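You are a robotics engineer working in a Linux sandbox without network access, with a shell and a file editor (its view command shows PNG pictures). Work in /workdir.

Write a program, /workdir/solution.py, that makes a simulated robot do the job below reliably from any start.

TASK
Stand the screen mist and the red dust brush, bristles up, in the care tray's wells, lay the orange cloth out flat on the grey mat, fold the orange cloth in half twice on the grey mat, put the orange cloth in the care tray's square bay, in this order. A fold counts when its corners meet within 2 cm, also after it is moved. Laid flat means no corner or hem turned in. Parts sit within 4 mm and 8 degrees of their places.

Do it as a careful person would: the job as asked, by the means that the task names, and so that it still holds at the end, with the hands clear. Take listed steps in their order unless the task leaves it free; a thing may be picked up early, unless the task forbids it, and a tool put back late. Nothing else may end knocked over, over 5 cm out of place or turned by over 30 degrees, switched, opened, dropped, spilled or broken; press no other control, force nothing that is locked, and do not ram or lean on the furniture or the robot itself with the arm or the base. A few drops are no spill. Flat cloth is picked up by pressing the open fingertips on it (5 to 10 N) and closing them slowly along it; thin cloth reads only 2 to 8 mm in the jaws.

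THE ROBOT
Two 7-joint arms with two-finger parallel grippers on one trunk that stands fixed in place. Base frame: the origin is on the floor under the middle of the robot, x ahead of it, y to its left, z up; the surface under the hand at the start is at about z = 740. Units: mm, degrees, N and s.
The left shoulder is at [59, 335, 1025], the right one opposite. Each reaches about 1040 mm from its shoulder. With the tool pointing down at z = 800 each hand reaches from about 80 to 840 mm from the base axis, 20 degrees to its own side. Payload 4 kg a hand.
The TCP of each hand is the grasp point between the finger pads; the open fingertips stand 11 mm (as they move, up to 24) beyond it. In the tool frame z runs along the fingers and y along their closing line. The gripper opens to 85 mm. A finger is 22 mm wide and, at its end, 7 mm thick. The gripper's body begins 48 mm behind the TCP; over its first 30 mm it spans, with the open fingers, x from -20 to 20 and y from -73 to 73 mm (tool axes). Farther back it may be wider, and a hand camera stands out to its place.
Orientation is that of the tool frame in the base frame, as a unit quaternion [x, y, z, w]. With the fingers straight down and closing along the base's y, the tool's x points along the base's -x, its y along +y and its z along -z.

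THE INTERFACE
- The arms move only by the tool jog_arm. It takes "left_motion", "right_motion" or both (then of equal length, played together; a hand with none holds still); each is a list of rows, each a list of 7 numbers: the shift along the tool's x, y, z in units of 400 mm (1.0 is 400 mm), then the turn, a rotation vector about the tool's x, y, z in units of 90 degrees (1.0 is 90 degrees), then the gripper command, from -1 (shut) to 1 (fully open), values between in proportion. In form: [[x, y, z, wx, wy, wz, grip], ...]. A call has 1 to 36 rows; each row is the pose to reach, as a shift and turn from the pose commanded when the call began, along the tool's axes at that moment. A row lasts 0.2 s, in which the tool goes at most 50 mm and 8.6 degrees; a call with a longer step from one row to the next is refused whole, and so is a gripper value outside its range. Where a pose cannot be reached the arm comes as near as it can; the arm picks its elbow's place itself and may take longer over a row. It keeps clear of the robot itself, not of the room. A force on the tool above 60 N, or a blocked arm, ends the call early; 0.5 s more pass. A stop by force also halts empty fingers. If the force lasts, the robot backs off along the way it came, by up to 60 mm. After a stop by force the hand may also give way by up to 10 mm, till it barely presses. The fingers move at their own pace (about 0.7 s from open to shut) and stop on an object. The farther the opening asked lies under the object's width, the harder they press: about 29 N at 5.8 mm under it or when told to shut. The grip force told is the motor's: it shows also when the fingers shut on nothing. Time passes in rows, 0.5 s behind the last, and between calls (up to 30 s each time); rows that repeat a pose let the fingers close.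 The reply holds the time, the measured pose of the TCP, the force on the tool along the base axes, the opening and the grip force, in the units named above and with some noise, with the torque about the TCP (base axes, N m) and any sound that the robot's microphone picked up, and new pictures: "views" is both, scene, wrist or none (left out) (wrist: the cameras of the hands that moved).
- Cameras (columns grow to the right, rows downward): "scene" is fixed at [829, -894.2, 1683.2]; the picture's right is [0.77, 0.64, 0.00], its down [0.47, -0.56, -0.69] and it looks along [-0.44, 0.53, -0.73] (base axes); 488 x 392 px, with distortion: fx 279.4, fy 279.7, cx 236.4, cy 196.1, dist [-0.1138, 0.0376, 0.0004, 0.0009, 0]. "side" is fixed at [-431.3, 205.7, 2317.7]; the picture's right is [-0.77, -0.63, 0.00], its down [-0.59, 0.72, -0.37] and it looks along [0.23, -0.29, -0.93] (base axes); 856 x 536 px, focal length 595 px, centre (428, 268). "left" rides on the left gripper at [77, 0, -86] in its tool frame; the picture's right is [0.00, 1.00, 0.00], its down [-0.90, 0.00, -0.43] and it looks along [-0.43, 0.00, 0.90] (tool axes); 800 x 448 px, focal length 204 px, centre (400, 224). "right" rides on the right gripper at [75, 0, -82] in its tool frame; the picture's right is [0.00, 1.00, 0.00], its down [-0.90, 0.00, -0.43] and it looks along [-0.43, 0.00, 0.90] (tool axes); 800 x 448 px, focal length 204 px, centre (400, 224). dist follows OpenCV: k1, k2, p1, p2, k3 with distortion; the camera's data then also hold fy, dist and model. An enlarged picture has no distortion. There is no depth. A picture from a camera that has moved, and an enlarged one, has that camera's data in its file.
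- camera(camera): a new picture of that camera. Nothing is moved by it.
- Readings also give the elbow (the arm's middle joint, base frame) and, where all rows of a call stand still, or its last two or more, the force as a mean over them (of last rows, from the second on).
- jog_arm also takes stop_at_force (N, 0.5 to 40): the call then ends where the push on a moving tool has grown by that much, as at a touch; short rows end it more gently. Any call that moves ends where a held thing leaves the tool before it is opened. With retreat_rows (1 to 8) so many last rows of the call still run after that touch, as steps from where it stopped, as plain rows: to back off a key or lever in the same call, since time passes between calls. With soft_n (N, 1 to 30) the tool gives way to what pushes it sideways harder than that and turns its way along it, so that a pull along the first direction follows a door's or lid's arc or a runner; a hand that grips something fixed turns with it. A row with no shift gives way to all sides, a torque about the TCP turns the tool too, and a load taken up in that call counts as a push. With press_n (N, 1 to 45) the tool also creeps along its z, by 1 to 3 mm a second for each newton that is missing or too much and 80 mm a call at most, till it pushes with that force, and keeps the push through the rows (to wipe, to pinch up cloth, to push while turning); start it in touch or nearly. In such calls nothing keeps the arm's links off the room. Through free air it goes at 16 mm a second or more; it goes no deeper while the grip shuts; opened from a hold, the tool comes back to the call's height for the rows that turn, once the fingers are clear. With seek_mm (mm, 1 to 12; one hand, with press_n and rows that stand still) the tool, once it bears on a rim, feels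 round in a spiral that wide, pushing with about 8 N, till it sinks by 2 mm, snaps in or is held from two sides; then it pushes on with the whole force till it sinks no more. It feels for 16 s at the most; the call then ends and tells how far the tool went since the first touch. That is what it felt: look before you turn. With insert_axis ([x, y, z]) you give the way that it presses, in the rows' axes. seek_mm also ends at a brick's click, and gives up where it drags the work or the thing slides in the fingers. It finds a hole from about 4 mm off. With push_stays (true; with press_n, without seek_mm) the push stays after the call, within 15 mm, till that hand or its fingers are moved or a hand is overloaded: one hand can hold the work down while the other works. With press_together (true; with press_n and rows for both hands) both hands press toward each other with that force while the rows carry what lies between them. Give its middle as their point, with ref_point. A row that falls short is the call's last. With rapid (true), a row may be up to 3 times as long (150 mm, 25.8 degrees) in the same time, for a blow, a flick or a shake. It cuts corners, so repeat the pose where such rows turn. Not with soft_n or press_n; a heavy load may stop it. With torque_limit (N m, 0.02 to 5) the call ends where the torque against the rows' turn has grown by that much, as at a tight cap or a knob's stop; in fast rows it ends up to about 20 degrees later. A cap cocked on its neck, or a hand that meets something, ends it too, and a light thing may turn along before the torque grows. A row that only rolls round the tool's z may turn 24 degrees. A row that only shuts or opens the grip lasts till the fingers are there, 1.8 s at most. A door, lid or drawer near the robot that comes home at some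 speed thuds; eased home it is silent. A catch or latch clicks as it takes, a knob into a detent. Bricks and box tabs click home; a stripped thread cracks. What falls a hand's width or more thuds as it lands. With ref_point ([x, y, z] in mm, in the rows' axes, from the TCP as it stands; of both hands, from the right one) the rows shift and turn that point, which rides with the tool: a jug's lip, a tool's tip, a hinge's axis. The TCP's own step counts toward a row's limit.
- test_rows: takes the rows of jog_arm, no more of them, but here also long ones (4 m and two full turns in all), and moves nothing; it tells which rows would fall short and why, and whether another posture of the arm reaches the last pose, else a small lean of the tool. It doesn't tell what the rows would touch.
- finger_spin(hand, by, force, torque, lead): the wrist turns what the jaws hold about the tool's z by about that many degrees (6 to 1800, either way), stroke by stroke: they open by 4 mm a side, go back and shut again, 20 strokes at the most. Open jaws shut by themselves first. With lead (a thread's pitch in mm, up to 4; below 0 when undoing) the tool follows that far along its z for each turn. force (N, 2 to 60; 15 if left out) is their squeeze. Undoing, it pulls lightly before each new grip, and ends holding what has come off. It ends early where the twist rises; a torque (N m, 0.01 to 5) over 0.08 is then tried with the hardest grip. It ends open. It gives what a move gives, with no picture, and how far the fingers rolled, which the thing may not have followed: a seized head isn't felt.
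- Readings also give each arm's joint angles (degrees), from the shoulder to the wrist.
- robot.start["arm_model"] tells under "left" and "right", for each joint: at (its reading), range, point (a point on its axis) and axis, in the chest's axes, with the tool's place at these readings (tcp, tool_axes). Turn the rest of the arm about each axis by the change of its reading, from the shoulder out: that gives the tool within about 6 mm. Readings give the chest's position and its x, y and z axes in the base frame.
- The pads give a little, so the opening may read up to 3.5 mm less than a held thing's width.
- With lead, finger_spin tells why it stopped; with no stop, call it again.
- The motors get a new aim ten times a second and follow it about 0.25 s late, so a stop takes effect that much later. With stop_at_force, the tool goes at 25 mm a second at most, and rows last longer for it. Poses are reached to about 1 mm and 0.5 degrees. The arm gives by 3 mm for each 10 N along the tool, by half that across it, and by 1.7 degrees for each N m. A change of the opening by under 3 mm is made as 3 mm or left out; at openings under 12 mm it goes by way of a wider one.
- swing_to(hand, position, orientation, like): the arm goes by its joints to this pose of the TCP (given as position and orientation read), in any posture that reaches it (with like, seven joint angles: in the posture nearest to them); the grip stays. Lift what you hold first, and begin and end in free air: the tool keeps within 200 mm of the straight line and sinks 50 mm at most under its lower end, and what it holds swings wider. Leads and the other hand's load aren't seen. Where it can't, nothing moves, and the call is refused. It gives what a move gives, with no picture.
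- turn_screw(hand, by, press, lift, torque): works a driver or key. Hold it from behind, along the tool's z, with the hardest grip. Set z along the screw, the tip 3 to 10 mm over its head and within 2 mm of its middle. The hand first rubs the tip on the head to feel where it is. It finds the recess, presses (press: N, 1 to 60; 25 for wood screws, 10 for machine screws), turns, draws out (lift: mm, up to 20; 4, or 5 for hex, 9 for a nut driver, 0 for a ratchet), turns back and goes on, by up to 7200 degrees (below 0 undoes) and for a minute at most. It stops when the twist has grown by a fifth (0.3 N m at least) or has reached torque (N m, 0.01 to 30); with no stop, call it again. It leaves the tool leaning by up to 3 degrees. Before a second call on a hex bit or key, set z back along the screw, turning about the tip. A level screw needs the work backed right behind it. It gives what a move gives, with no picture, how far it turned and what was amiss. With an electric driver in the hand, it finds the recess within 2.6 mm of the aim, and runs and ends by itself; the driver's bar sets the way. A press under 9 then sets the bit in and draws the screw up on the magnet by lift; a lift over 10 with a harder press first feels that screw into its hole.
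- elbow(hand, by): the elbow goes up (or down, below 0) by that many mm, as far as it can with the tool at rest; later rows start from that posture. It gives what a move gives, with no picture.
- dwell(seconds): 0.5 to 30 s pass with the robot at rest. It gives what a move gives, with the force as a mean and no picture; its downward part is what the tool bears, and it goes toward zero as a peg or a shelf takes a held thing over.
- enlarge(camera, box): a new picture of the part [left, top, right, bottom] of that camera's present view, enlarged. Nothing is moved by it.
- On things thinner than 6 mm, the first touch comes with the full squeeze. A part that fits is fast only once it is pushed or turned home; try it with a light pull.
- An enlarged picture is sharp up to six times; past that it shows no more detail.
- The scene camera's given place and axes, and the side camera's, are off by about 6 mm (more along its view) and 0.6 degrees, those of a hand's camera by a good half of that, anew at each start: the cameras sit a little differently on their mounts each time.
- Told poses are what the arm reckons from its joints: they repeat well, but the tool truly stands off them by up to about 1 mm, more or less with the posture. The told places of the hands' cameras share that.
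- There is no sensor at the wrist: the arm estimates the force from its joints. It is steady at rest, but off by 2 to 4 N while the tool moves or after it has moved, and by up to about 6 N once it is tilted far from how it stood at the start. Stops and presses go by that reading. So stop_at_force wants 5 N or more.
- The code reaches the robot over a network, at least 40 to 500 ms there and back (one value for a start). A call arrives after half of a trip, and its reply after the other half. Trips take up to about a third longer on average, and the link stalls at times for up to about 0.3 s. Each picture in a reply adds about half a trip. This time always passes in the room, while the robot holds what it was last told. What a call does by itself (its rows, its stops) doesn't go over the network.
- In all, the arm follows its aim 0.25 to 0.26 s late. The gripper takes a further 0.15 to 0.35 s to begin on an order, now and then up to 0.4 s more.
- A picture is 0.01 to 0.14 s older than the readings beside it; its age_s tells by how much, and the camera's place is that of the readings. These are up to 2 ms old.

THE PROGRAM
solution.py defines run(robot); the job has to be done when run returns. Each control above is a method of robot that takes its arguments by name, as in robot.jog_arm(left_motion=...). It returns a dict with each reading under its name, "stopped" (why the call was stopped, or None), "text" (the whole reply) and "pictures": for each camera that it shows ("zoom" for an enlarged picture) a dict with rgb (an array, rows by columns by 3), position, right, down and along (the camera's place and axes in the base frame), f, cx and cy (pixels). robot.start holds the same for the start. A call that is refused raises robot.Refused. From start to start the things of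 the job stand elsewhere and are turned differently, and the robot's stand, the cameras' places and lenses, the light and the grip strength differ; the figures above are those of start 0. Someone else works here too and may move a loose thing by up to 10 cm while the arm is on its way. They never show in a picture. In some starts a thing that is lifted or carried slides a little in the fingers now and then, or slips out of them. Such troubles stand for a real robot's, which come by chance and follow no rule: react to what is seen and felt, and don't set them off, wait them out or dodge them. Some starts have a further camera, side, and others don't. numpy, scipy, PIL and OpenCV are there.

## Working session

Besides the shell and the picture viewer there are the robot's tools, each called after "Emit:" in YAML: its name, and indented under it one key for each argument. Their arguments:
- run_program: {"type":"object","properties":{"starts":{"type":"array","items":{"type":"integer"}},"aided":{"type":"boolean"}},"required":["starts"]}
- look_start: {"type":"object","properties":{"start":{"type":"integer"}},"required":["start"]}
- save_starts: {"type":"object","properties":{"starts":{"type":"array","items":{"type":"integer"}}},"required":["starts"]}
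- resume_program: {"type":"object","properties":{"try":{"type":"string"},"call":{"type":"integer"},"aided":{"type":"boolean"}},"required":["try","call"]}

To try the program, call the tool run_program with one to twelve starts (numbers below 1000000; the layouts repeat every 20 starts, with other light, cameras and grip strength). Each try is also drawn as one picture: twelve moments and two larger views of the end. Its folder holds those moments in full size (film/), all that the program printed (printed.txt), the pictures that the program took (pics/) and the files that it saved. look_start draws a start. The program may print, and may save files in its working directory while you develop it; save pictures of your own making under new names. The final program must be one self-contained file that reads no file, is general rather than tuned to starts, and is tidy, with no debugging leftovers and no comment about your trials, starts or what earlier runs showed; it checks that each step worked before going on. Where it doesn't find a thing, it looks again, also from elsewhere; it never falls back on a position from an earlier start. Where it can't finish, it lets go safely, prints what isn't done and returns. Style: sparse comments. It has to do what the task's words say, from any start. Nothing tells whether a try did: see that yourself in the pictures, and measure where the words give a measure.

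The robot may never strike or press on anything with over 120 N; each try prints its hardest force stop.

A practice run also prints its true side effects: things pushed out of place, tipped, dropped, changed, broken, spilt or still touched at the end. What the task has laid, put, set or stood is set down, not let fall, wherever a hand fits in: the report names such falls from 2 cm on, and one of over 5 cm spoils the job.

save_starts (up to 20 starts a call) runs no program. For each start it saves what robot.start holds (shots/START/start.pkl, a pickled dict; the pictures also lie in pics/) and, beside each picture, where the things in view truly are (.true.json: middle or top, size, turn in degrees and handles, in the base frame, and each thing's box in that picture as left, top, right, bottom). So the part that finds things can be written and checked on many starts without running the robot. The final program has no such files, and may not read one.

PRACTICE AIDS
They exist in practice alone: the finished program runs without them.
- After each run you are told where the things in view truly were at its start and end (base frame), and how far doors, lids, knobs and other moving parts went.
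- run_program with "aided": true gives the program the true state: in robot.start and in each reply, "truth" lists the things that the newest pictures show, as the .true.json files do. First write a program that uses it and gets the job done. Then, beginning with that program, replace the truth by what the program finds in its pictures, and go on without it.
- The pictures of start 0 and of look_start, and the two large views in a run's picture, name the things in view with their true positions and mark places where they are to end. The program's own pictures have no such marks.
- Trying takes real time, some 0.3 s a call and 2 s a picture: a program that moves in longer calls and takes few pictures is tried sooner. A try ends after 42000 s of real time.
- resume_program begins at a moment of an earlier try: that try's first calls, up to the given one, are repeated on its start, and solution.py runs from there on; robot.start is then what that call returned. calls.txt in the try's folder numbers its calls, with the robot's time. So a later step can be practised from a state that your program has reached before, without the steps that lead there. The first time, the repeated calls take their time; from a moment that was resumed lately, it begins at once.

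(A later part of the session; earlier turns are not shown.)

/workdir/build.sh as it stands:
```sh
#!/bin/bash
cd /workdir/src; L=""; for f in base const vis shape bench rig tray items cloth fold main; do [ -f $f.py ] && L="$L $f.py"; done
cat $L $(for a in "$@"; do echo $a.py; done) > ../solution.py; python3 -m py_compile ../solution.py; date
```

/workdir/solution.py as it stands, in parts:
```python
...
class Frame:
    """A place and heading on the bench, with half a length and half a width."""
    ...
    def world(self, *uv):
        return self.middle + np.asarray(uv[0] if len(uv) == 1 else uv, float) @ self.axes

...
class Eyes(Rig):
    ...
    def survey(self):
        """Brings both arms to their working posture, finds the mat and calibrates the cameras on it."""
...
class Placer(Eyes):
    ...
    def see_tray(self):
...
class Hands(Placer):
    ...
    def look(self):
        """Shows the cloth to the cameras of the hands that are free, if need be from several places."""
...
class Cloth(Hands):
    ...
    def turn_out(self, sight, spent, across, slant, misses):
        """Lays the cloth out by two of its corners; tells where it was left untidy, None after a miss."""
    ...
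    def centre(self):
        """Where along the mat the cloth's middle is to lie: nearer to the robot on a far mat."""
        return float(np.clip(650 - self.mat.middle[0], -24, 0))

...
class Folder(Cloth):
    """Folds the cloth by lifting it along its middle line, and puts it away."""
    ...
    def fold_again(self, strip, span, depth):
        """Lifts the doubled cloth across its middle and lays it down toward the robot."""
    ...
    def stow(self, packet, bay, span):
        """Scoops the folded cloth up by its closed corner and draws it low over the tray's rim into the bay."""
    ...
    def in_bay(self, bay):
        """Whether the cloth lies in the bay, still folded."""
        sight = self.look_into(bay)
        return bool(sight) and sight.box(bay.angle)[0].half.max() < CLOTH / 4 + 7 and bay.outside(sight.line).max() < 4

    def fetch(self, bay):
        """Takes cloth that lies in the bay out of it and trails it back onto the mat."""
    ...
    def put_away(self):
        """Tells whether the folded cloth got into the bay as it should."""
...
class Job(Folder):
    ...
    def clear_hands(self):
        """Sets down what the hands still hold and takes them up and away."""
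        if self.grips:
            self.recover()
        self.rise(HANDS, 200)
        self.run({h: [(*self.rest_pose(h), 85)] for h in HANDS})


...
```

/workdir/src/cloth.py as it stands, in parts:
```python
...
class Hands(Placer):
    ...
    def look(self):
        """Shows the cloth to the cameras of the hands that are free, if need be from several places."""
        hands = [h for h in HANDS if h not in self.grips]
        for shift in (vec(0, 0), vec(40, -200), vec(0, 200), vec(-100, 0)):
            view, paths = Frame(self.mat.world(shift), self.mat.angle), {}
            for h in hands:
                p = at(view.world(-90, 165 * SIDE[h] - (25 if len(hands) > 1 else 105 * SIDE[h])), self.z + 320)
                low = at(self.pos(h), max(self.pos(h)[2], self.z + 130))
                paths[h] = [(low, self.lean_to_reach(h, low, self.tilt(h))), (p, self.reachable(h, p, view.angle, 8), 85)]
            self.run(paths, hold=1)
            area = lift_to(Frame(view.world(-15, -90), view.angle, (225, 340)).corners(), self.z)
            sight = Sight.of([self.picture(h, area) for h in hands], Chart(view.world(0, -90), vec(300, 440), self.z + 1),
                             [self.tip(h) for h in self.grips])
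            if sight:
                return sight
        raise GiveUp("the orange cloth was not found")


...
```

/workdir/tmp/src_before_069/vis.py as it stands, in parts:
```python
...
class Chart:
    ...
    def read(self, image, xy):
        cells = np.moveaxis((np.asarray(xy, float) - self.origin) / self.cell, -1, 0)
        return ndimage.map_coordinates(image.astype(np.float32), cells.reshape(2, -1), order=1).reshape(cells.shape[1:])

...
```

```bash
cd /workdir && cat mock.py | head -70
```

```text
"""Kinematic stand-in for smoke tests: flat rendering, no physics."""
import sys,os,pickle,json,glob,runpy,numpy as np,cv2
from scipy.spatial.transform import Rotation as R
class Robot:
    class Refused(Exception): pass
    def __init__(s,k,ns):
        s.start=pickle.load(open(f'/workdir/shots/{k}/start.pkl','rb')); T={}
        for f in glob.glob(f'/workdir/shots/{k}/pics/*.true.json'):
            for t in json.load(open(f))['things']: T[t['name']]=t
        s.T=T; s.start['truth']=list(T.values()); s.ns=ns
        s.p={h:np.array(s.start[h+'_position']) for h in('left','right')}
        s.r={h:R.from_quat(s.start[h+'_orientation']) for h in s.p}; s.w={h:85. for h in s.p}; s.t=0
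        s.cam={h:{k:s.r[h].inv().apply(np.array(s.start['pictures'][h][k])-(s.p[h] if k=='position' else 0)) for k in('position','right','down','along')} for h in s.p}
        s.arm={h:ns['Arm'](s.start,h) for h in s.p}
        c=np.array(T['orange cloth']['centre'][:2]); s.poly=c+np.array([[-80,0],[0,-110],[80,0],[0,110]])
        m=np.array(T['grey mat']['top'][:2]); s.m=m
        s.foot={n:np.r_[T[n]['centre'][:2],740.] for n in('screen mist','red dust brush')}; s.held=None
        mode=os.environ.get('CLOTH',''); s.heap=s.poly; s.npic=0
        if mode=='flat': s.poly=m+np.array([[-1,-1],[1,-1],[1,1],[-1,1]])*148
        if mode=='half': s.poly=m+np.array([[-1,-1],[float(os.environ.get("X",0)),-1],[float(os.environ.get("X",0)),1],[-1,1]])*148
        if mode=='kite': s.poly=m+np.array([[-40,-250],[50,60],[-40,140],[-130,60]])
    def reply(s,pics=None):
        d={'stopped':None,'text':'','time_s':round(s.t,1),'truth':s.start['truth'],'pictures':pics or {}}
        for h in s.p:
            d.update({h+'_position':s.p[h].tolist(),h+'_orientation':s.r[h].as_quat().tolist(),h+'_grip_width':max(s.w[h],float(os.environ.get('W',2))),h+'_grip_force':0,h+'_contact_force':[0,0,0],h+'_joint angles':[0,25,0,90,0,65,0]})
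        return d
    def jog_arm(s,**kw):
        for h in s.p:
            rows=kw.get(h+'_motion')
            if rows is None: continue
            rows=np.array(rows); assert len(rows)<=36
            st=np.diff(np.vstack([np.zeros(7),rows]),axis=0); rr=R.from_rotvec(np.vstack([np.zeros(3),rows[:,3:6]])*90,degrees=True)
            if np.linalg.norm(st[:,:3],axis=1).max()*400>50.01 or np.degrees((rr[:-1].inv()*rr[1:]).magnitude()).max()>8.6: print('refused'); raise s.Refused('step')
            P=s.p[h]+s.r[h].apply(rows[:,:3]*400); Rs=s.r[h]*rr[1:]
            for i in sorted({len(rows)//3,2*len(rows)//3,len(rows)-1}):
                q,miss=s.arm[h].posture(P[i],s.ns['tilt_of'](Rs[i]))
                if miss>2: print('UNREACHABLE',h,P[i].round(),s.ns['tilt_of'](Rs[i]).round(),q.round(),round(miss))
            s.p[h]=P[-1]; s.r[h]=Rs[-1]; s.w[h]=(rows[-1,6]+1)*42.5; n=len(rows)
            if h=='left':
                for nm,wd in(('screen mist',38),('red dust brush',24)):
                    if s.held is None and s.w[h]<wd and np.linalg.norm(s.p[h]-s.foot[nm]-(0,0,50))<22: s.held=(nm,wd,s.r[h].inv().apply(s.foot[nm]-s.p[h]))
                if s.held and s.w[h]>s.held[1]+1: s.held=None
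                if s.held:
                    s.w[h]=s.held[1]-1; ft=s.p[h]+s.r[h].apply(s.held[2]); s.p[h][2]+=max(0,744-ft[2])*(ft[0]>s.m[0]); s.foot[s.held[0]]=s.p[h]+s.r[h].apply(s.held[2])
        s.t+=n*.2+.7
        return s.reply()
    def swing_to(s,hand,position,orientation,like=None):
        s.p[hand]=np.array(position); s.r[hand]=R.from_quat(orientation); s.t+=8; return s.reply()
    def dwell(s,seconds): s.t+=seconds; return s.reply()
    def elbow(s,hand,by): return s.reply()
    def render(s,h,f,cx,cy):
        p={k:s.r[h].apply(v)+(s.p[h] if k=='position' else 0) for k,v in s.cam[h].items()}; p.update(f=f,cx=cx,cy=cy)
        v,u=np.mgrid[:448,:800]+.5; d=p['along']+((u-cx)/f)[...,None]*p['right']+((v-cy)/f)[...,None]*p['down']
        xy=(p['position']+d*(740-p['position'][2])/np.minimum(d[...,2:],-1e-3))[...,:2]; q=xy-s.m
        im=np.full((448,800,3),(110,100,90),np.uint8)
        im[(q[...,0]>-222)&(q[...,0]<480)&(q[...,1]<455)&(q[...,1]>-1400)]=(50,95,72)
        im[(abs(q[...,0])<190)&(abs(q[...,1])<200)]=(125,125,128)
        ins=np.ones((448,800),bool)
        s.npic+=1; poly=s.heap if s.npic<=int(os.environ.get('NH',9)) else s.poly
        for a,b in zip(poly,np.roll(poly,-1,0)): ins&=(b[0]-a[0])*(xy[...,1]-a[1])-(b[1]-a[1])*(xy[...,0]-a[0])>0
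        im[ins]=(170,85,30); p['rgb']=im; ns=s.ns; T=np.array(s.T['care tray']['centre'][:2]); Fr=ns['Frame']
        def pl(pts,z): return (ns['project'](p,ns['lift_to'](pts,z)).clip(-3000,3000)*16-8).astype(np.int32)
        if p['position'][2]>800 and (np.r_[T,770]-p['position'])@p['along']>60:
            cv2.fillConvexPoly(im,pl(Fr(T,0,(131,100)).corners(),770),(120,120,118),16,4)
            for hf,c in(((131,100),0),((69.5,100),0)):
                for a,b in(((-131,-100),(131,-97)),((-131,97),(131,100)),((-131,-100),(-128,100)),((128,-100),(131,100)),((66.5,-100),(69.5,100))):
                    cv2.fillConvexPoly(im,pl(T+np.array([a,(b[0],a[1]),b,(a[0],b[1])]),770),(215,215,215),16,4)
            for it in(ns['MIST'],ns['BRUSH']):
                for r,c in((it.well.outer,215),(it.well.inner,80)): cv2.fillConvexPoly(im,pl(T+it.well.place+ns['circle'](40)*r,740+it.well.height),(c,c,c),16,4)
        for it in(ns['MIST'],ns['BRUSH']):
```

```bash
cd /workdir && tail -12 mock.py; cat > src/t.py <<'E'

def run(robot):
    import builtins; P=builtins.print
    g=Job(robot); g.survey(); m=g.mat; g.see_tray(); bay=Frame(m.world(-11,310),m.angle,(95,95))
    s=g.look(); s=g.look()
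    P('slant'); g.turn_out(s,[],g.mat.axes[1],50,0)
    Folder.left_behind=lambda *a:0; P('fold2',g.fold_again(Frame(m.world(g.centre(),3),0,(149,75)),46,5))
    P('stow',g.stow(Frame(m.world(-70,-90),0,(75,75)),bay,52)); P(g.in_bay(bay)); g.fetch(bay); P(g.put_away())
    g.clear_hands()
E
./build.sh dev blog t; cp solution.py tmp/mock_sol.py; for k in 1 14 10 3; do (mkdir -p tmp/m$k; cd tmp/m$k; rm -f *; CLOTH=flat NH=8 python3 ../../mock.py $k 2>&1 | tail -22 | sed "s/^/$k: /" > out.txt) & done; wait; cat tmp/m{1,14,10,3}/out.txt
```

```text
            if (ft-p['position'])@p['along']<60: continue
            for t,l in it.paint(p,ns['Pose'](ft),(it.well.height-4)*(abs(ft[2]-744)<2)).items(): im[l>127]={'teal':(30,100,105),'grey':(190,190,190),'red':(90,30,25),'black':(38,38,38)}[t.__name__]
        return p
    def camera(s,camera): return s.reply({camera:s.render(camera,204.5,400,224)})
    def enlarge(s,camera,box):
        k=min(800/(box[2]-box[0]),448/(box[3]-box[1]))
        return s.reply({'zoom':s.render(camera,204.5*k,400-((box[0]+box[2])/2-400)*k,224-((box[1]+box[3])/2-224)*k)})
os.makedirs('/workdir/tmp/mock',exist_ok=True); os.chdir('/workdir/tmp/mock')
for k in sys.argv[1:]:
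    for f in glob.glob('*'): os.remove(f)
    ns=runpy.run_path('/workdir/solution.py'); print('start',k); r=Robot(int(k),ns); ns['run'](r); print('sim time',round(r.t))
    if os.path.exists('log.txt'): os.system("grep -A30 CRASH log.txt")
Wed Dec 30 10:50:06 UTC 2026
1: start 1
1: slant
1: fold2 True
1: stow True
1: False
1: False
1: sim time 136
14: start 14
14: slant
14: UNREACHABLE right [ 809. -135.  861.] [ 30.   1. -16.] [ 23.  78.  78.   4. -61.  94.  13.] 18
14: UNREACHABLE right [ 748. -109.  861.] [-34.   2.  -8.] [ 23.  78.  79.   4. -72. 104. -51.] 20
14: fold2 True
14: stow True
14: False
14: False
14: sim time 137
10: start 10
10: slant
10: UNREACHABLE right [749.   9. 861.] [ 29.   5. -16.] [ 35.  78.  70.   4. -53.  94.   1.] 13
10: UNREACHABLE right [680.  11. 861.] [-34.   3.  -7.] [ 33.  77.  57.   4. -50. 104. -62.] 10
10: fold2 True
10: stow True
10: False
10: False
10: sim time 137
3: Traceback (most recent call last):
3:   File "/workdir/tmp/m3/../../mock.py", line 81, in <module>
3:     for f in glob.glob('*'): os.remove(f)
3:                              ~~~~~~~~~^^^
3: FileNotFoundError: [Errno 2] No such file or directory: 'k070_look_l.pkl'
```

```bash
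cd /workdir && python3 - <<'E'
def sub(f,a,b):
    s=open(f).read(); assert s.count(a)==1,(f,a,s.count(a)); open(f,'w').write(s.replace(a,b))
sub('src/cloth.py',"""            self.run(paths, hold=1)
            area =""","""            if not self.run(paths, hold=1):
                self.run({h: [(path[-1][0],), path[-1]] for h, path in paths.items()}, hold=1)
            area =""")
sub('src/t.py',"50,0)\n","50,0); P('look'); g.look()\n")
sub('mock.py',"os.makedirs('/workdir/tmp/mock',exist_ok=True); os.chdir('/workdir/tmp/mock')","D='/workdir/tmp/mock'+sys.argv[1]; os.makedirs(D,exist_ok=True); os.chdir(D)")
E
./build.sh dev blog t; for k in 14 10 3 0; do (CLOTH=flat NH=8 python3 mock.py $k 2>&1 | tail -22 | sed "s/^/$k: /" > tmp/out$k.txt) & done; wait; cat tmp/out{14,10,3,0}.txt; ./build.sh dev blog exp22 guard; W=2 timeout 200 python3 mock.py 2 | tail -5; grep -vE '^#' tmp/mock2/log.txt | head -20
```

```text
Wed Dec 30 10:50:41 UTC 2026
14: start 14
14: slant
14: look
14: fold2 True
14: stow True
14: False
14: False
14: sim time 139
10: start 10
10: slant
10: look
10: fold2 True
10: stow True
10: False
10: False
10: sim time 138
3: start 3
3: slant
3: look
3: fold2 True
3: stow True
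3: False
3: False
3: sim time 138
0: start 0
0: slant
0: look
0: fold2 True
0: stow True
0: False
0: False
0: sim time 138
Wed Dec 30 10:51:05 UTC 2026
start 2
sim time 618
VAR [25] [0]
TRAY [538.1 315.1] 0.0
LOCATED [348.8 352.8 740.7] 0 0.94
SHORT 0.0
SEATED True
MIST DONE
TRAY [538.1 315.1] 0.0
LOCATED [340.  220.  740.7] 0 0.95
SHORT 0.0
SEATED True
BRUSH DONE
OPEN 19/26 box [-71, -244] -36 [64.2, 86.8] gap 38.5 fill 0.777
   PINCH right start [447, -312] out -90 span 51.0 share 1.0 tilt [0, 0, 0]
>> pinch True
>> trail None
OPEN 19/26 box [-71, -244] 36 [64.5, 87.2] gap 38.5 fill 0.777
OPEN 19/26 box [-71, -244] 36 [64.5, 87.2] gap 38.5 fill 0.777
OPEN 19/26 box [-71, -244] 36 [64.5, 87.2] gap 38.5 fill 0.777
OPEN 19/26 box [-71, -244] 36 [64.5, 87.2] gap 38.5 fill 0.777
>> open_up 
```

Emit:
run_program:
  starts: [80,81,82,83,84,85,86,87,88,89,90,91]
  aided: true

```text
start 80: the program ran to its end; ended at 181 s after 93 calls; force stops 0; side effects: none; picture: runs/070_start80/film.png
truly, at the start (base frame, mm): screen mist middle [516.0, 294.0, 785.0], turned -87.0 degrees; red dust brush middle [508.0, 224.0, 768.0], turned 44.0 degrees; orange cloth middle [555.0, -303.0, 762.0], its own corners [[553.0, -313.0, 741.0], [534.0, -404.0, 741.0], [555.0, -283.0, 808.0], [616.0, -231.0, 741.0]], 27% lying open; grey mat top [668.0, -45.0, 740.0], turned -90.0 degrees; care tray's square bay top [657.0, 265.0, 744.0], turned -90.0 degrees; care tray middle [688.0, 265.0, 755.0], turned -90.0 degrees
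truly, at the end (base frame, mm): screen mist middle [787.0, 323.0, 789.0], turned -87.0 degrees; red dust brush middle [728.0, 258.0, 756.0], turned -35.0 degrees; orange cloth middle [555.0, -303.0, 762.0], its own corners [[553.0, -313.0, 741.0], [534.0, -404.0, 741.0], [555.0, -283.0, 808.0], [616.0, -231.0, 741.0]], 27% lying open; grey mat top [668.0, -45.0, 740.0], turned -90.0 degrees; care tray's square bay top [657.0, 265.0, 744.0], turned -90.0 degrees; care tray middle [688.0, 265.0, 755.0], turned -90.0 degrees

start 81: the program ran to its end; ended at 618 s after 321 calls; force stops 0; side effects: none; picture: runs/070_start81/film.png
truly, at the start (base frame, mm): screen mist middle [346.0, 287.0, 785.0], turned -65.0 degrees; red dust brush middle [365.0, 223.0, 768.0], turned 102.0 degrees; orange cloth middle [401.0, -264.0, 764.0], its own corners [[405.0, -269.0, 740.0], [388.0, -363.0, 741.0], [408.0, -234.0, 778.0], [436.0, -171.0, 741.0]], 23% lying open; grey mat top [518.0, 5.0, 740.0], turned -90.0 degrees; care tray's square bay top [507.0, 315.0, 744.0], turned -90.0 degrees; white charging lead middle [617.0, -360.0, 742.0]; care tray middle [538.0, 315.0, 755.0], turned -90.0 degrees; small flat plug middle [716.0, -334.0, 744.0], turned -90.0 degrees; wide plug middle [717.0, -386.0, 744.0], turned -90.0 degrees; black charging lead middle [617.0, -484.0, 742.0]; round pin plug middle [720.0, -458.0, 744.0], turned -90.0 degrees; silver phone middle [851.0, -355.0, 772.0], turned -90.0 degrees; wide plug middle [717.0, -510.0, 744.0], turned -90.0 degrees
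truly, at the end (base frame, mm): screen mist middle [637.0, 373.0, 789.0], turned -65.0 degrees; red dust brush middle [637.0, 256.0, 772.0], turned 102.0 degrees; orange cloth middle [546.0, 19.0, 746.0], its own corners [[401.0, -113.0, 741.0], [612.0, -118.0, 750.0], [587.0, 163.0, 741.0], [482.0, 168.0, 741.0]], 64% lying open; grey mat top [518.0, 5.0, 740.0], turned -90.0 degrees; care tray's square bay top [507.0, 315.0, 744.0], turned -90.0 degrees; care tray middle [538.0, 315.0, 755.0], turned -90.0 degrees; white charging lead middle [617.0, -360.0, 742.0]; small flat plug middle [716.0, -334.0, 744.0], turned -90.0 degrees; black charging lead middle [617.0, -484.0, 742.0]; wide plug middle [717.0, -386.0, 744.0], turned -90.0 degrees

start 82: the program ran to its end; ended at 626 s after 343 calls; force stops 0; side effects: none; picture: runs/070_start82/film.png
truly, at the start (base frame, mm): screen mist middle [349.0, 353.0, 785.0], turned 64.0 degrees; red dust brush middle [340.0, 220.0, 768.0], turned -126.0 degrees; orange cloth middle [447.0, -240.0, 758.0], its own corners [[448.0, -248.0, 741.0], [458.0, -344.0, 741.0], [440.0, -263.0, 787.0], [493.0, -160.0, 741.0]], 26% lying open; grey mat top [518.0, 5.0, 740.0], turned -90.0 degrees; care tray's square bay top [507.0, 315.0, 744.0], turned -90.0 degrees; care tray middle [538.0, 315.0, 755.0], turned -90.0 degrees; white charging lead middle [617.0, -360.0, 742.0]; small flat plug middle [716.0, -334.0, 744.0], turned -90.0 degrees; wide plug middle [717.0, -386.0, 744.0], turned -90.0 degrees; black charging lead middle [617.0, -484.0, 742.0]; round pin plug middle [720.0, -458.0, 744.0], turned -90.0 degrees
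truly, at the end (base frame, mm): screen mist middle [636.0, 369.0, 789.0], turned 63.0 degrees; red dust brush middle [635.0, 253.0, 772.0], turned -122.0 degrees; orange cloth middle [560.0, 68.0, 746.0], its own corners [[556.0, 195.0, 750.0], [559.0, -38.0, 741.0], [514.0, -110.0, 741.0], [436.0, 170.0, 741.0]], 57% lying open; grey mat top [518.0, 5.0, 740.0], turned -90.0 degrees; care tray's square bay top [506.0, 313.0, 744.0], turned -91.0 degrees; care tray middle [537.0, 313.0, 755.0], turned -91.0 degrees; white charging lead middle [617.0, -360.0, 742.0]; small flat plug middle [716.0, -334.0, 744.0], turned -90.0 degrees; black charging lead middle [617.0, -484.0, 742.0]; wide plug middle [717.0, -386.0, 744.0], turned -90.0 degrees

start 83: the program ran to its end; ended at 616 s after 288 calls; force stops 0; side effects: none; picture: runs/070_start83/film.png
truly, at the start (base frame, mm): screen mist middle [472.0, 238.0, 785.0], turned -90.0 degrees; red dust brush middle [448.0, 188.0, 768.0], turned 5.0 degrees; orange cloth middle [508.0, -368.0, 767.0], its own corners [[520.0, -379.0, 741.0], [492.0, -467.0, 741.0], [503.0, -344.0, 788.0], [572.0, -273.0, 741.0]], 22% lying open; grey mat top [618.0, -95.0, 740.0], turned -90.0 degrees; care tray's square bay top [607.0, 215.0, 744.0], turned -90.0 degrees; care tray middle [638.0, 215.0, 755.0], turned -90.0 degrees
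truly, at the end (base frame, mm): screen mist middle [738.0, 273.0, 789.0], turned -111.0 degrees; red dust brush middle [737.0, 158.0, 772.0], turned 5.0 degrees; orange cloth middle [659.0, -75.0, 747.0], its own corners [[589.0, 89.0, 748.0], [619.0, -11.0, 748.0], [737.0, -234.0, 745.0], [535.0, -167.0, 757.0]], 60% lying open; grey mat top [618.0, -95.0, 740.0], turned -90.0 degrees; care tray's square bay top [607.0, 215.0, 744.0], turned -90.0 degrees; care tray middle [638.0, 215.0, 755.0], turned -90.0 degrees

start 84: the program ran to its end; ended at 659 s after 326 calls; force stops 0; side effects: none; picture: runs/070_start84/film.png
truly, at the start (base frame, mm): screen mist middle [401.0, 405.0, 785.0], turned -83.0 degrees; red dust brush middle [393.0, 336.0, 768.0], turned 152.0 degrees; orange cloth middle [470.0, -209.0, 763.0], its own corners [[468.0, -224.0, 742.0], [460.0, -310.0, 741.0], [470.0, -179.0, 783.0], [483.0, -108.0, 741.0]], 22% lying open; grey mat top [568.0, 55.0, 740.0], turned -90.0 degrees; care tray's square bay top [557.0, 365.0, 744.0], turned -90.0 degrees; care tray middle [588.0, 365.0, 755.0], turned -90.0 degrees; white charging lead middle [667.0, -310.0, 742.0]
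truly, at the end (base frame, mm): screen mist middle [687.0, 426.0, 789.0], turned -83.0 degrees; red dust brush middle [687.0, 310.0, 772.0], turned 151.0 degrees; orange cloth middle [570.0, 50.0, 755.0], its own corners [[474.0, -35.0, 741.0], [625.0, 96.0, 741.0], [568.0, 136.0, 745.0], [507.0, 145.0, 741.0]], 38% lying open; grey mat top [568.0, 55.0, 740.0], turned -90.0 degrees; care tray's square bay top [558.0, 369.0, 744.0], turned -90.0 degrees; care tray middle [589.0, 369.0, 755.0], turned -90.0 degrees; white charging lead middle [667.0, -310.0, 742.0]; black charging lead middle [667.0, -434.0, 742.0]; small flat plug middle [766.0, -284.0, 744.0], turned -90.0 degrees; wide plug middle [767.0, -336.0, 744.0], turned -90.0 degrees

start 85: the program ran to its end; ended at 609 s after 313 calls; force stops 0; side effects: none; picture: runs/070_start85/film.png
truly, at the start (base frame, mm): screen mist middle [437.0, 275.0, 785.0], turned -89.0 degrees; red dust brush middle [459.0, 194.0, 768.0], turned -158.0 degrees; orange cloth middle [517.0, -360.0, 763.0], its own corners [[518.0, -371.0, 740.0], [524.0, -463.0, 741.0], [520.0, -332.0, 779.0], [542.0, -256.0, 741.0]], 23% lying open; grey mat top [618.0, -45.0, 740.0], turned -90.0 degrees; care tray's square bay top [607.0, 265.0, 744.0], turned -90.0 degrees; care tray middle [638.0, 265.0, 755.0], turned -90.0 degrees; white charging lead middle [717.0, -410.0, 742.0]; small flat plug middle [816.0, -384.0, 744.0], turned -90.0 degrees
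truly, at the end (base frame, mm): screen mist middle [738.0, 326.0, 789.0], turned -89.0 degrees; red dust brush middle [736.0, 211.0, 772.0], turned -158.0 degrees; orange cloth middle [629.0, -34.0, 752.0], its own corners [[573.0, -109.0, 744.0], [605.0, -10.0, 741.0], [711.0, 127.0, 741.0], [548.0, 17.0, 793.0]], 36% lying open; grey mat top [618.0, -45.0, 740.0], turned -90.0 degrees; care tray's square bay top [608.0, 269.0, 744.0], turned -90.0 degrees; care tray middle [639.0, 269.0, 755.0], turned -90.0 degrees; white charging lead middle [717.0, -410.0, 742.0]

start 86: the program ran to its end; ended at 207 s after 93 calls; force stops 0; side effects: none; picture: runs/070_start86/film.png
truly, at the start (base frame, mm): screen mist middle [343.0, 343.0, 785.0], turned -81.0 degrees; red dust brush middle [344.0, 250.0, 768.0], turned -147.0 degrees; orange cloth middle [411.0, -296.0, 762.0], its own corners [[423.0, -301.0, 741.0], [411.0, -393.0, 741.0], [399.0, -279.0, 807.0], [459.0, -199.0, 741.0]], 24% lying open; grey mat top [518.0, 5.0, 740.0], turned -90.0 degrees; care tray's square bay top [507.0, 315.0, 744.0], turned -90.0 degrees; care tray middle [538.0, 315.0, 755.0], turned -90.0 degrees
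truly, at the end (base frame, mm): screen mist middle [637.0, 374.0, 789.0], turned -80.0 degrees; red dust brush middle [509.0, 237.0, 756.0], turned -86.0 degrees; orange cloth middle [411.0, -296.0, 762.0], its own corners [[423.0, -301.0, 741.0], [411.0, -393.0, 741.0], [399.0, -279.0, 807.0], [459.0, -199.0, 741.0]], 24% lying open; grey mat top [518.0, 5.0, 740.0], turned -90.0 degrees; care tray's square bay top [507.0, 315.0, 744.0], turned -90.0 degrees; care tray middle [538.0, 315.0, 755.0], turned -90.0 degrees; white charging lead middle [617.0, -360.0, 742.0]; small flat plug middle [716.0, -334.0, 744.0], turned -90.0 degrees; black charging lead middle [617.0, -484.0, 742.0]; wide plug middle [717.0, -386.0, 744.0], turned -90.0 degrees

start 87: the program ran to its end; ended at 494 s after 235 calls; force stops 1, the hardest at 63 N; side effects: none; picture: runs/070_start87/film.png
truly, at the start (base frame, mm): screen mist middle [444.0, 254.0, 785.0], turned 36.0 degrees; red dust brush middle [468.0, 188.0, 768.0], turned 24.0 degrees; orange cloth middle [524.0, -262.0, 758.0], its own corners [[550.0, -270.0, 749.0], [545.0, -350.0, 741.0], [525.0, -241.0, 768.0], [588.0, -169.0, 741.0]], 29% lying open; grey mat top [618.0, -45.0, 740.0], turned -90.0 degrees; care tray's square bay top [607.0, 265.0, 744.0], turned -90.0 degrees; care tray middle [638.0, 265.0, 755.0], turned -90.0 degrees; white charging lead middle [717.0, -410.0, 742.0]; black charging lead middle [717.0, -534.0, 742.0]; small flat plug middle [816.0, -384.0, 744.0], turned -90.0 degrees
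truly, at the end (base frame, mm): screen mist middle [738.0, 327.0, 789.0], turned 35.0 degrees; red dust brush middle [737.0, 211.0, 772.0], turned 23.0 degrees; orange cloth middle [604.0, 280.0, 748.0], its own corners [[538.0, 213.0, 745.0], [544.0, 199.0, 746.0], [542.0, 200.0, 746.0], [544.0, 210.0, 748.0]], 26% lying open; grey mat top [618.0, -45.0, 740.0], turned -90.0 degrees; care tray's square bay top [608.0, 270.0, 744.0], turned -90.0 degrees; care tray middle [639.0, 270.0, 755.0], turned -90.0 degrees; white charging lead middle [717.0, -410.0, 742.0]

start 88: the program ran to its end; ended at 622 s after 329 calls; force stops 0; side effects: none; picture: runs/070_start88/film.png
truly, at the start (base frame, mm): screen mist middle [463.0, 374.0, 785.0], turned 45.0 degrees; red dust brush middle [435.0, 273.0, 768.0], turned -87.0 degrees; orange cloth middle [512.0, -223.0, 764.0], its own corners [[523.0, -224.0, 741.0], [524.0, -322.0, 741.0], [491.0, -205.0, 803.0], [553.0, -112.0, 745.0]], 24% lying open; grey mat top [618.0, 55.0, 740.0], turned -90.0 degrees; care tray's square bay top [607.0, 365.0, 744.0], turned -90.0 degrees; care tray middle [638.0, 365.0, 755.0], turned -90.0 degrees
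truly, at the end (base frame, mm): screen mist middle [737.0, 423.0, 789.0], turned 45.0 degrees; red dust brush middle [735.0, 308.0, 772.0], turned -89.0 degrees; orange cloth middle [674.0, 74.0, 753.0], its own corners [[628.0, 103.0, 741.0], [683.0, 220.0, 741.0], [548.0, 60.0, 741.0], [752.0, -78.0, 755.0]], 44% lying open; grey mat top [618.0, 55.0, 740.0], turned -90.0 degrees; care tray's square bay top [606.0, 366.0, 744.0], turned -90.0 degrees; care tray middle [637.0, 366.0, 755.0], turned -90.0 degrees; white charging lead middle [717.0, -310.0, 742.0]; black charging lead middle [717.0, -434.0, 742.0]

start 89: the program ran to its end; ended at 214 s after 95 calls; force stops 0; side effects: none; picture: runs/070_start89/film.png
truly, at the start (base frame, mm): screen mist middle [444.0, 399.0, 785.0], turned 167.0 degrees; red dust brush middle [454.0, 322.0, 768.0], turned 31.0 degrees; orange cloth middle [538.0, -207.0, 761.0], its own corners [[560.0, -211.0, 741.0], [552.0, -297.0, 741.0], [541.0, -199.0, 783.0], [603.0, -125.0, 741.0]], 25% lying open; grey mat top [618.0, 55.0, 740.0], turned -90.0 degrees; care tray's square bay top [607.0, 365.0, 744.0], turned -90.0 degrees; care tray middle [638.0, 365.0, 755.0], turned -90.0 degrees; white charging lead middle [717.0, -310.0, 742.0]; small flat plug middle [816.0, -284.0, 744.0], turned -90.0 degrees; wide plug middle [817.0, -336.0, 744.0], turned -90.0 degrees
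truly, at the end (base frame, mm): screen mist middle [737.0, 423.0, 789.0], turned 167.0 degrees; red dust brush middle [747.0, 343.0, 762.0], turned 7.0 degrees; orange cloth middle [538.0, -207.0, 761.0], its own corners [[560.0, -211.0, 741.0], [552.0, -297.0, 741.0], [541.0, -199.0, 783.0], [603.0, -125.0, 741.0]], 25% lying open; grey mat top [618.0, 55.0, 740.0], turned -90.0 degrees; care tray's square bay top [607.0, 365.0, 744.0], turned -90.0 degrees; care tray middle [638.0, 365.0, 755.0], turned -90.0 degrees; white charging lead middle [717.0, -310.0, 742.0]; black charging lead middle [717.0, -434.0, 742.0]

start 90: the program ran to its end; ended at 614 s after 310 calls; force stops 0; side effects: none; picture: runs/070_start90/film.png
truly, at the start (base frame, mm): screen mist middle [451.0, 442.0, 785.0], turned -98.0 degrees; red dust brush middle [473.0, 342.0, 768.0], turned -94.0 degrees; orange cloth middle [499.0, -146.0, 760.0], its own corners [[501.0, -141.0, 741.0], [475.0, -230.0, 741.0], [453.0, -176.0, 778.0], [569.0, -111.0, 743.0]], 24% lying open; grey mat top [618.0, 105.0, 740.0], turned -90.0 degrees; care tray's square bay top [607.0, 415.0, 744.0], turned -90.0 degrees; care tray middle [638.0, 415.0, 755.0], turned -90.0 degrees
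truly, at the end (base frame, mm): screen mist middle [737.0, 472.0, 789.0], turned -99.0 degrees; red dust brush middle [737.0, 356.0, 772.0], turned -95.0 degrees; orange cloth middle [618.0, 107.0, 742.0], its own corners [[480.0, 190.0, 745.0], [759.0, 189.0, 742.0], [763.0, -35.0, 742.0], [466.0, -28.0, 741.0]], 84% lying open; grey mat top [618.0, 105.0, 740.0], turned -90.0 degrees; care tray's square bay top [607.0, 415.0, 744.0], turned -90.0 degrees; care tray middle [638.0, 415.0, 755.0], turned -90.0 degrees; white charging lead middle [717.0, -260.0, 742.0]; black charging lead middle [717.0, -384.0, 742.0]

start 91: the program ran to its end; ended at 610 s after 306 calls; force stops 0; side effects: none; picture: runs/070_start91/film.png
truly, at the start (base frame, mm): screen mist middle [463.0, 385.0, 785.0], turned -91.0 degrees; red dust brush middle [453.0, 301.0, 768.0], turned -123.0 degrees; orange cloth middle [516.0, -228.0, 765.0], its own corners [[563.0, -239.0, 741.0], [578.0, -310.0, 742.0], [523.0, -186.0, 792.0], [517.0, -140.0, 748.0]], 25% lying open; grey mat top [618.0, 55.0, 740.0], turned -90.0 degrees; care tray's square bay top [607.0, 365.0, 744.0], turned -90.0 degrees; care tray middle [638.0, 365.0, 755.0], turned -90.0 degrees; white charging lead middle [717.0, -310.0, 742.0]; small flat plug middle [816.0, -284.0, 744.0], turned -90.0 degrees; black charging lead middle [717.0, -434.0, 742.0]
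truly, at the end (base frame, mm): screen mist middle [737.0, 422.0, 789.0], turned -92.0 degrees; red dust brush middle [737.0, 307.0, 772.0], turned -123.0 degrees; orange cloth middle [691.0, 59.0, 749.0], its own corners [[748.0, -73.0, 755.0], [780.0, 18.0, 743.0], [570.0, 130.0, 744.0], [527.0, 47.0, 750.0]], 52% lying open; grey mat top [618.0, 55.0, 740.0], turned -90.0 degrees; care tray's square bay top [607.0, 365.0, 744.0], turned -90.0 degrees; care tray middle [638.0, 365.0, 755.0], turned -90.0 degrees; white charging lead middle [717.0, -310.0, 742.0]; black charging lead middle [717.0, -434.0, 742.0]
```

```bash
cd /workdir; python3 story.py 070 | sed -E 's/STOP[0-9]+ SHORT -?0\.[0-9] //g' | cut -c1-1500
```

```text
80: VAR [25] [0] MIST DONE !54(joint 4 at its end (1 ) !55(joint 4 at its end (1 ) !63(joint 4 at its end (1 ) !64(joint 4 at its end (1 ) !72(joint 4 at its end (1 ) !73(joint 4 at its end (1 ) !81(joint 4 at its end (1 ) !82(joint 4 at its end (1 ) !90(joint 4 at its end (1 ) !91(joint 4 at its end (1 )
81: VAR [25] [0] MIST DONE BRUSH DONE o20/23 r51+@62 TRAIL o47/48 l51+@71 <313.23> LAY_AWAY o53/54 r51+@83 <240.39> LAY_AWAY [turn_over ] [open_up ] o60/64 l51/r51+@96 <249.99> LAY_AWAY o57/57 r51+@108 <241.03> LAY_AWAY [turn_over ] o67/70 l51/r51+@121 <212.0> LAY_AWAY o68/70 [turn_over ] o70/73 l51/r51+@138 <269.77> LAY_AWAY SLANT 50 o74/79 l51/r51+@153 <242.59> LAY_AWAY o70/73 [turn_over ] o68/73 l51/r51-@172 o64/69 l66/r66+@180 <242.3> LAY_AWAY SLANT 50 o45/49 l51/r51+@195 <220.22> LAY_AWAY o71/72 !203(the arm would meet the) r51-@204 o71/72 !207(the arm would meet the) r66-@208 [turn_over ] o69/72 l51/r51+@218 <247.47> LAY_AWAY o73/75 [turn_over ] o72/75 l51/r51+@235 <278.57> LAY_AWAY SLANT 50 o80/85 l51/r51+@250 <260.91> o70/74 l51/r51-@269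 o68/72 l66/r66+@277 <241.77> LAY_AWAY SLANT 50 o68/73 l51/r51+@292 <237.72> LAY_AWAY o75/77 [turn_over ] o75/78 l51/r51+@309 <269.01> LAY_AWAY RECOVER
82: VAR [8] [3] MIST DONE STOP53 SHORT 12.5 BRUSH DONE o22/26 r51+@74 TRAIL o49/50 l51+@83 <325.92> LAY_AWAY o49/51 r51+@95 <237.14> LAY_AWAY [turn_over ] [open_up ] o65/69 l51/r51+@108 <278.42> o82/87 o86/90 o88/93 SMOOTH o88/92 o89/94 SMOOTH l51/r51-@155 o83/88 o85/89 o85/88 SMOOTH l66/r66+@177 <277.54> LAY_AWAY o77/77 [turn_over ] o77/79 l51/r51+@194 <274.01> o91/94 o94/99 o95/99 SMOOTH o95/99 o96/100 SMOOTH l51/r51+@239 <280.67> o89/91 o98/100 o98/100 SMOOTH [spread ] l46/r46+@271 [fold_once T] o48/51 CHECK True [-1.7  0.2] 3.9 pairs [2, 1] spread 298 RECOVER o39/43 l51/r51+@304 <290.35> LAY_AWAY o67/69 [turn_over ] o66/69 l51/r51-@323 o58/62 l66/r66+@331 <218.43> LAY_AWAY RECOVER
83: VAR [25] [0] MIST DONE STOP49 SHORT 11.8 STOP50 BRUSH DONE o19/22 r51+@63 TRAIL o28/30 l51+@72 <214.31> LAY_AWAY o27/28 r51+@84 <240.17> LAY_AWAY [turn_over ] [open_up ] o21/24 r51+@98 TRAIL o30/30 l51+@107 <233.42> LAY_AWAY o31/34 o31/34 [turn_over ] [open_up ] o33/36 l51/r51+@126 <193.65> LAY_AWAY o35/37 r51+@138 <259.96> LAY_AWAY [turn_over ] o26/30 r51+@152 TRAIL o19/23 o19/23 o19/23 o19/23 [open_up ] o20/25 r51+@173 TRAIL o31/33 l51+@182 <318.62> LAY_AWAY o44/45 r51+@194 <216.7> LAY_AWAY [turn_over ] [open_up ] o67/70 l51/r51+@207 <281.34> o94/97 o98/100 o99/100 SMOOTH [spread ] l46/r46+@239 [fold_once T] o50/51 CHECK True [4.8 1. ] 5.0 pairs [4, 29] spread 297 <146.35> [left_behind 0] [fold_again F] o39/42 CHECK False [-50.4   0.2] 9.0 pairs [4, 28] spread 244 o39/42 l51/r51+@276 <276.24> LAY_AWAY RECOVER
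84: VAR [25] [0] MIST DONE BRUSH DONE o19/22 r51+@62 TRAIL o44/44 l51+@71 <245.09> LAY_AWAY o48/50 r51+@83 <246.23> LAY_AWAY [turn_over ] [open_up ] o75/78 l51/r51+@96 <281.21> o89/94 o92/95 o93/98 SMOOTH o92/97 o93/97 SMOOTH l51/r51+@141 <282.28> LAY_AWAY o85/89 [turn_over ] o85/91 l51/r51+@158 <278.32> o89/94 o91/96 o92/98 SMOOTH o91/96 o92/97 SMOOTH l51/r51+@203 <278.45> LAY_AWAY o85/87 [turn_over ] o86/89 l51/r51+@220 <279.86> o92/99 o93/98 o94/100 SMOOTH o98/100 o98/100 SMOOTH [spread ] l46/r46+@266 [fold_once T] o48/51 CHECK True [ 0.7 -0.7] 6.8 pairs [1, 4] spread 300 <151.69> [left_behind 0] [fold_again T] o25/27 CHECK True [4. 1.] 10.7 pairs [3, 8] spread 12 [[1, -2, 2],  l52+@304 [stow T] BAY False [ 7.4 -0.5] 11.6 [-17, 21] -10 out 7.0 spread 10 [ l51+@321
85: VAR [25] [0] MIST DONE STOP49 SHORT 11.7 STOP50 BRUSH DONE o20/23 r51+@63 TRAIL o42/44 l51+@72 <320.5> LAY_AWAY o57/59 r51+@84 <227.01> LAY_AWAY [turn_over ] [open_up ] o68/72 l51/r51+@97 <278.79> o84/88 o88/93 o92/95 SMOOTH o91/97 o92/97 SMOOTH l51/r51+@142 <278.59> LAY_AWAY o85/90 [turn_over ] o85/90 l51/r51+@159 <276.79> o86/89 o90/94 o92/97 SMOOTH o90/95 o92/96 SMOOTH l51/r51+@204 <272.52> LAY_AWAY o85/87 [turn_over ] o84/87 l51/r51+@221 <277.27> o91/94 o96/100 o98/100 SMOOTH [spread ] l46/r46+@253 [fold_once T] o48/51 CHECK True [ 1.2 -1.5] 5.4 pairs [8, 7] spread 301 <142.13> [left_behind 0] [fold_again T] o24/27 CHECK True [3.9 2. ] 13.1 pairs [8, 8] spread 9 [[4, 0, 1],  l52+@291 [stow T] BAY False [23.9 -0.4] 22.8 [-9, 14] -4 out 3.0 spread 32 [[- l51+@308
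86: VAR [25] [0] MIST DONE STOP55 STOP64 STOP73 STOP82 STOP91
87: VAR [8] [3] MIST DONE STOP49 SHORT 11.1 STOP50 BRUSH DONE o27/28 r51+@63 TRAIL o23/24 o23/24 o23/24 o23/24 [open_up ] o22/25 r51+@84 TRAIL o29/31 l51+@93 <279.01> LAY_AWAY o49/51 r51+@105 <234.73> LAY_AWAY [turn_over ] [open_up ] o64/69 l51/r51+@118 <200.32> LAY_AWAY o67/71 [turn_over ] o70/74 l51/r51+@135 <274.87> STOP141 o92/98 o92/98 o93/99 SMOOTH o95/100 o96/100 SMOOTH [spread ] l46/r46+@181 [fold_once T] o48/51 CHECK True [ 0.5 -1.2] 5.4 pairs [1, 1] spread 299 <151.01> [left_behind 0] [fold_again T] o24/27 CHECK True [3.1 0.2] 11.1 pairs [10, 7] spread 13 [[-8, -2,  l52+@219 [stow T] BAY True [-0.5  5.6] 19.9 [1, 19] 7 out -1.0 spread 15 [[-67 ALL DONE 489
88: VAR [25] [0] MIST DONE STOP49 SHORT 9.9 STOP50 BRUSH DONE o21/24 r51+@63 TRAIL o30/31 l51+@72 <263.61> LAY_AWAY o44/46 r51+@84 <246.52> LAY_AWAY [turn_over ] [open_up ] o32/34 l51/r51+@97 <286.13> LAY_AWAY o50/52 [turn_over ] o50/53 l51/r51+@114 <269.95> o76/79 o82/85 o86/90 SMOOTH o94/98 o96/100 SMOOTH [spread ] l46/r46+@160 [fold_once T] o48/52 CHECK True [ 0.8 -1.3] 5.6 pairs [3, 5] spread 300 <138.55> [left_behind 0] [fold_again T] o24/27 CHECK False [ 6. 11.] 20.3 pairs [35, 4] spread 41 [[7, -8,  o24/27 r51+@201 TRAIL o47/48 l51+@210 <343.52> LAY_AWAY o52/54 r51+@222 <243.56> LAY_AWAY [turn_over ] [open_up ] o67/71 l51/r51+@235 <262.86> LAY_AWAY o81/84 [turn_over ] o82/87 l51/r51-@254 o70/74 l66/r66-@264 o61/65 l80/r80-@274 o47/51 l51/r51+@282 <281.4> LAY_AWAY o32/36 r51+@294 <224.21> LAY_AWAY [turn_over ] o27/30 r51+@308 TRAIL o38/40 l51+@317 <295.38> LAY_AWAY RECOVER
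89: VAR [8] [3] MIST DONE !56(joint 4 at its end (1 ) !57(joint 4 at its end (1 ) !65(joint 4 at its end (1 ) !66(joint 4 at its end (1 ) !74(joint 4 at its end (1 ) !75(joint 4 at its end (1 ) !83(joint 4 at its end (1 ) !84(joint 4 at its end (1 ) !92(joint 4 at its end (1 ) !93(joint 4 at its end (1 )
90: VAR [25] [0] MIST DONE BRUSH DONE o20/24 r51+@62 TRAIL o27/28 o27/28 o27/28 o27/28 [open_up ] o32/35 r51+@83 TRAIL o34/36 l51+@92 <190.51> LAY_AWAY o54/56 !100(the arm would meet the) r51-@101 o54/56 !104(the arm would meet the) r66-@105 [turn_over ] [open_up ] o53/56 l51/r51+@115 <214.19> LAY_AWAY o55/56 [turn_over ] o54/57 l51/r51+@132 <206.02> LAY_AWAY o55/56 [turn_over ] o56/60 l51/r51+@149 <319.34> LAY_AWAY SLANT 50 o51/56 l51/r51+@164 <261.25> LAY_AWAY o70/72 [turn_over ] o69/73 l51/r51+@181 <277.43> LAY_AWAY o76/79 [turn_over ] o76/81 l51/r51+@198 <277.5> o88/92 o90/94 o91/97 SMOOTH o93/97 o94/98 SMOOTH l51/r51+@243 <283.35> LAY_AWAY o83/84 [turn_over ] o82/84 l51/r51+@260 <274.95> LAY_AWAY o84/87 [turn_over ] o84/88 l51/r51+@277 <285.15> LAY_AWAY SLANT 50 o83/89 l51/r51+@292 <237.08> o76/83
91: VAR [25] [0] MIST DONE BRUSH DONE o22/25 r51+@62 TRAIL o44/46 l51+@71 <323.52> LAY_AWAY o37/39 r51+@83 <205.68> LAY_AWAY [turn_over ] [open_up ] o61/65 l51/r51+@96 <278.79> o86/91 o90/94 o92/97 SMOOTH o96/100 o97/100 SMOOTH [spread ] l46/r46+@142 [fold_once T] o48/52 CHECK True [ 1.  -0.2] 5.6 pairs [5, 6] spread 301 <145.86> [left_behind 0] [fold_again T] o23/26 CHECK False [ 6.2 -4.1] 23.8 pairs [12, 11] spread 23 [[-1,  o23/26 r51+@183 TRAIL o26/28 o26/28 o26/28 o26/28 [open_up ] o29/33 !200(joint 6,7 at its end () r51-@201 o29/33 !206(joint 6,7 at its end () r66-@207 o29/33 !212(joint 6,7 at its end () r80-@213 o29/33 r51+@222 TRAIL o36/38 l51+@231 <205.32> LAY_AWAY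 o69/73 [turn_over ] [open_up ] o71/74 !247(joint 7 at its end (1 ) !248(joint 7 at its end (1 ) l51/r51+@248 !249(joint 7 at its end (1 ) !250(joint 7 at its end (1 ) !252(joint 7 at its end (1 ) RECOVER o69/72 !259(joint 7 at its end (1 ) !260(joint 7 at its end (1 ) l51/r51+@260 !261(joint 7 at its end (1 ) !262(joint 7 at its end (1 ) !264(joint 7 at its end (1 ) RECOVER o66/69 !268(joint 7 at its end (1 ) l51/r51-@269 o66/69 !273(joint 7 at its end (1 ) l66/r66-@274 o66/69 !278(joint 7 at its end (1 ) l80/r80-@279 o66/69 l51/r51+@287 <232.94> LAY_AWAY SLANT 50 o48/52 !298(joint 7 at its end (1 ) l51/r51-@299 o48/52 !303(joint 7 at its end (1 ) l66/r66-@304 !305(joint 7 at its end (1 )
```

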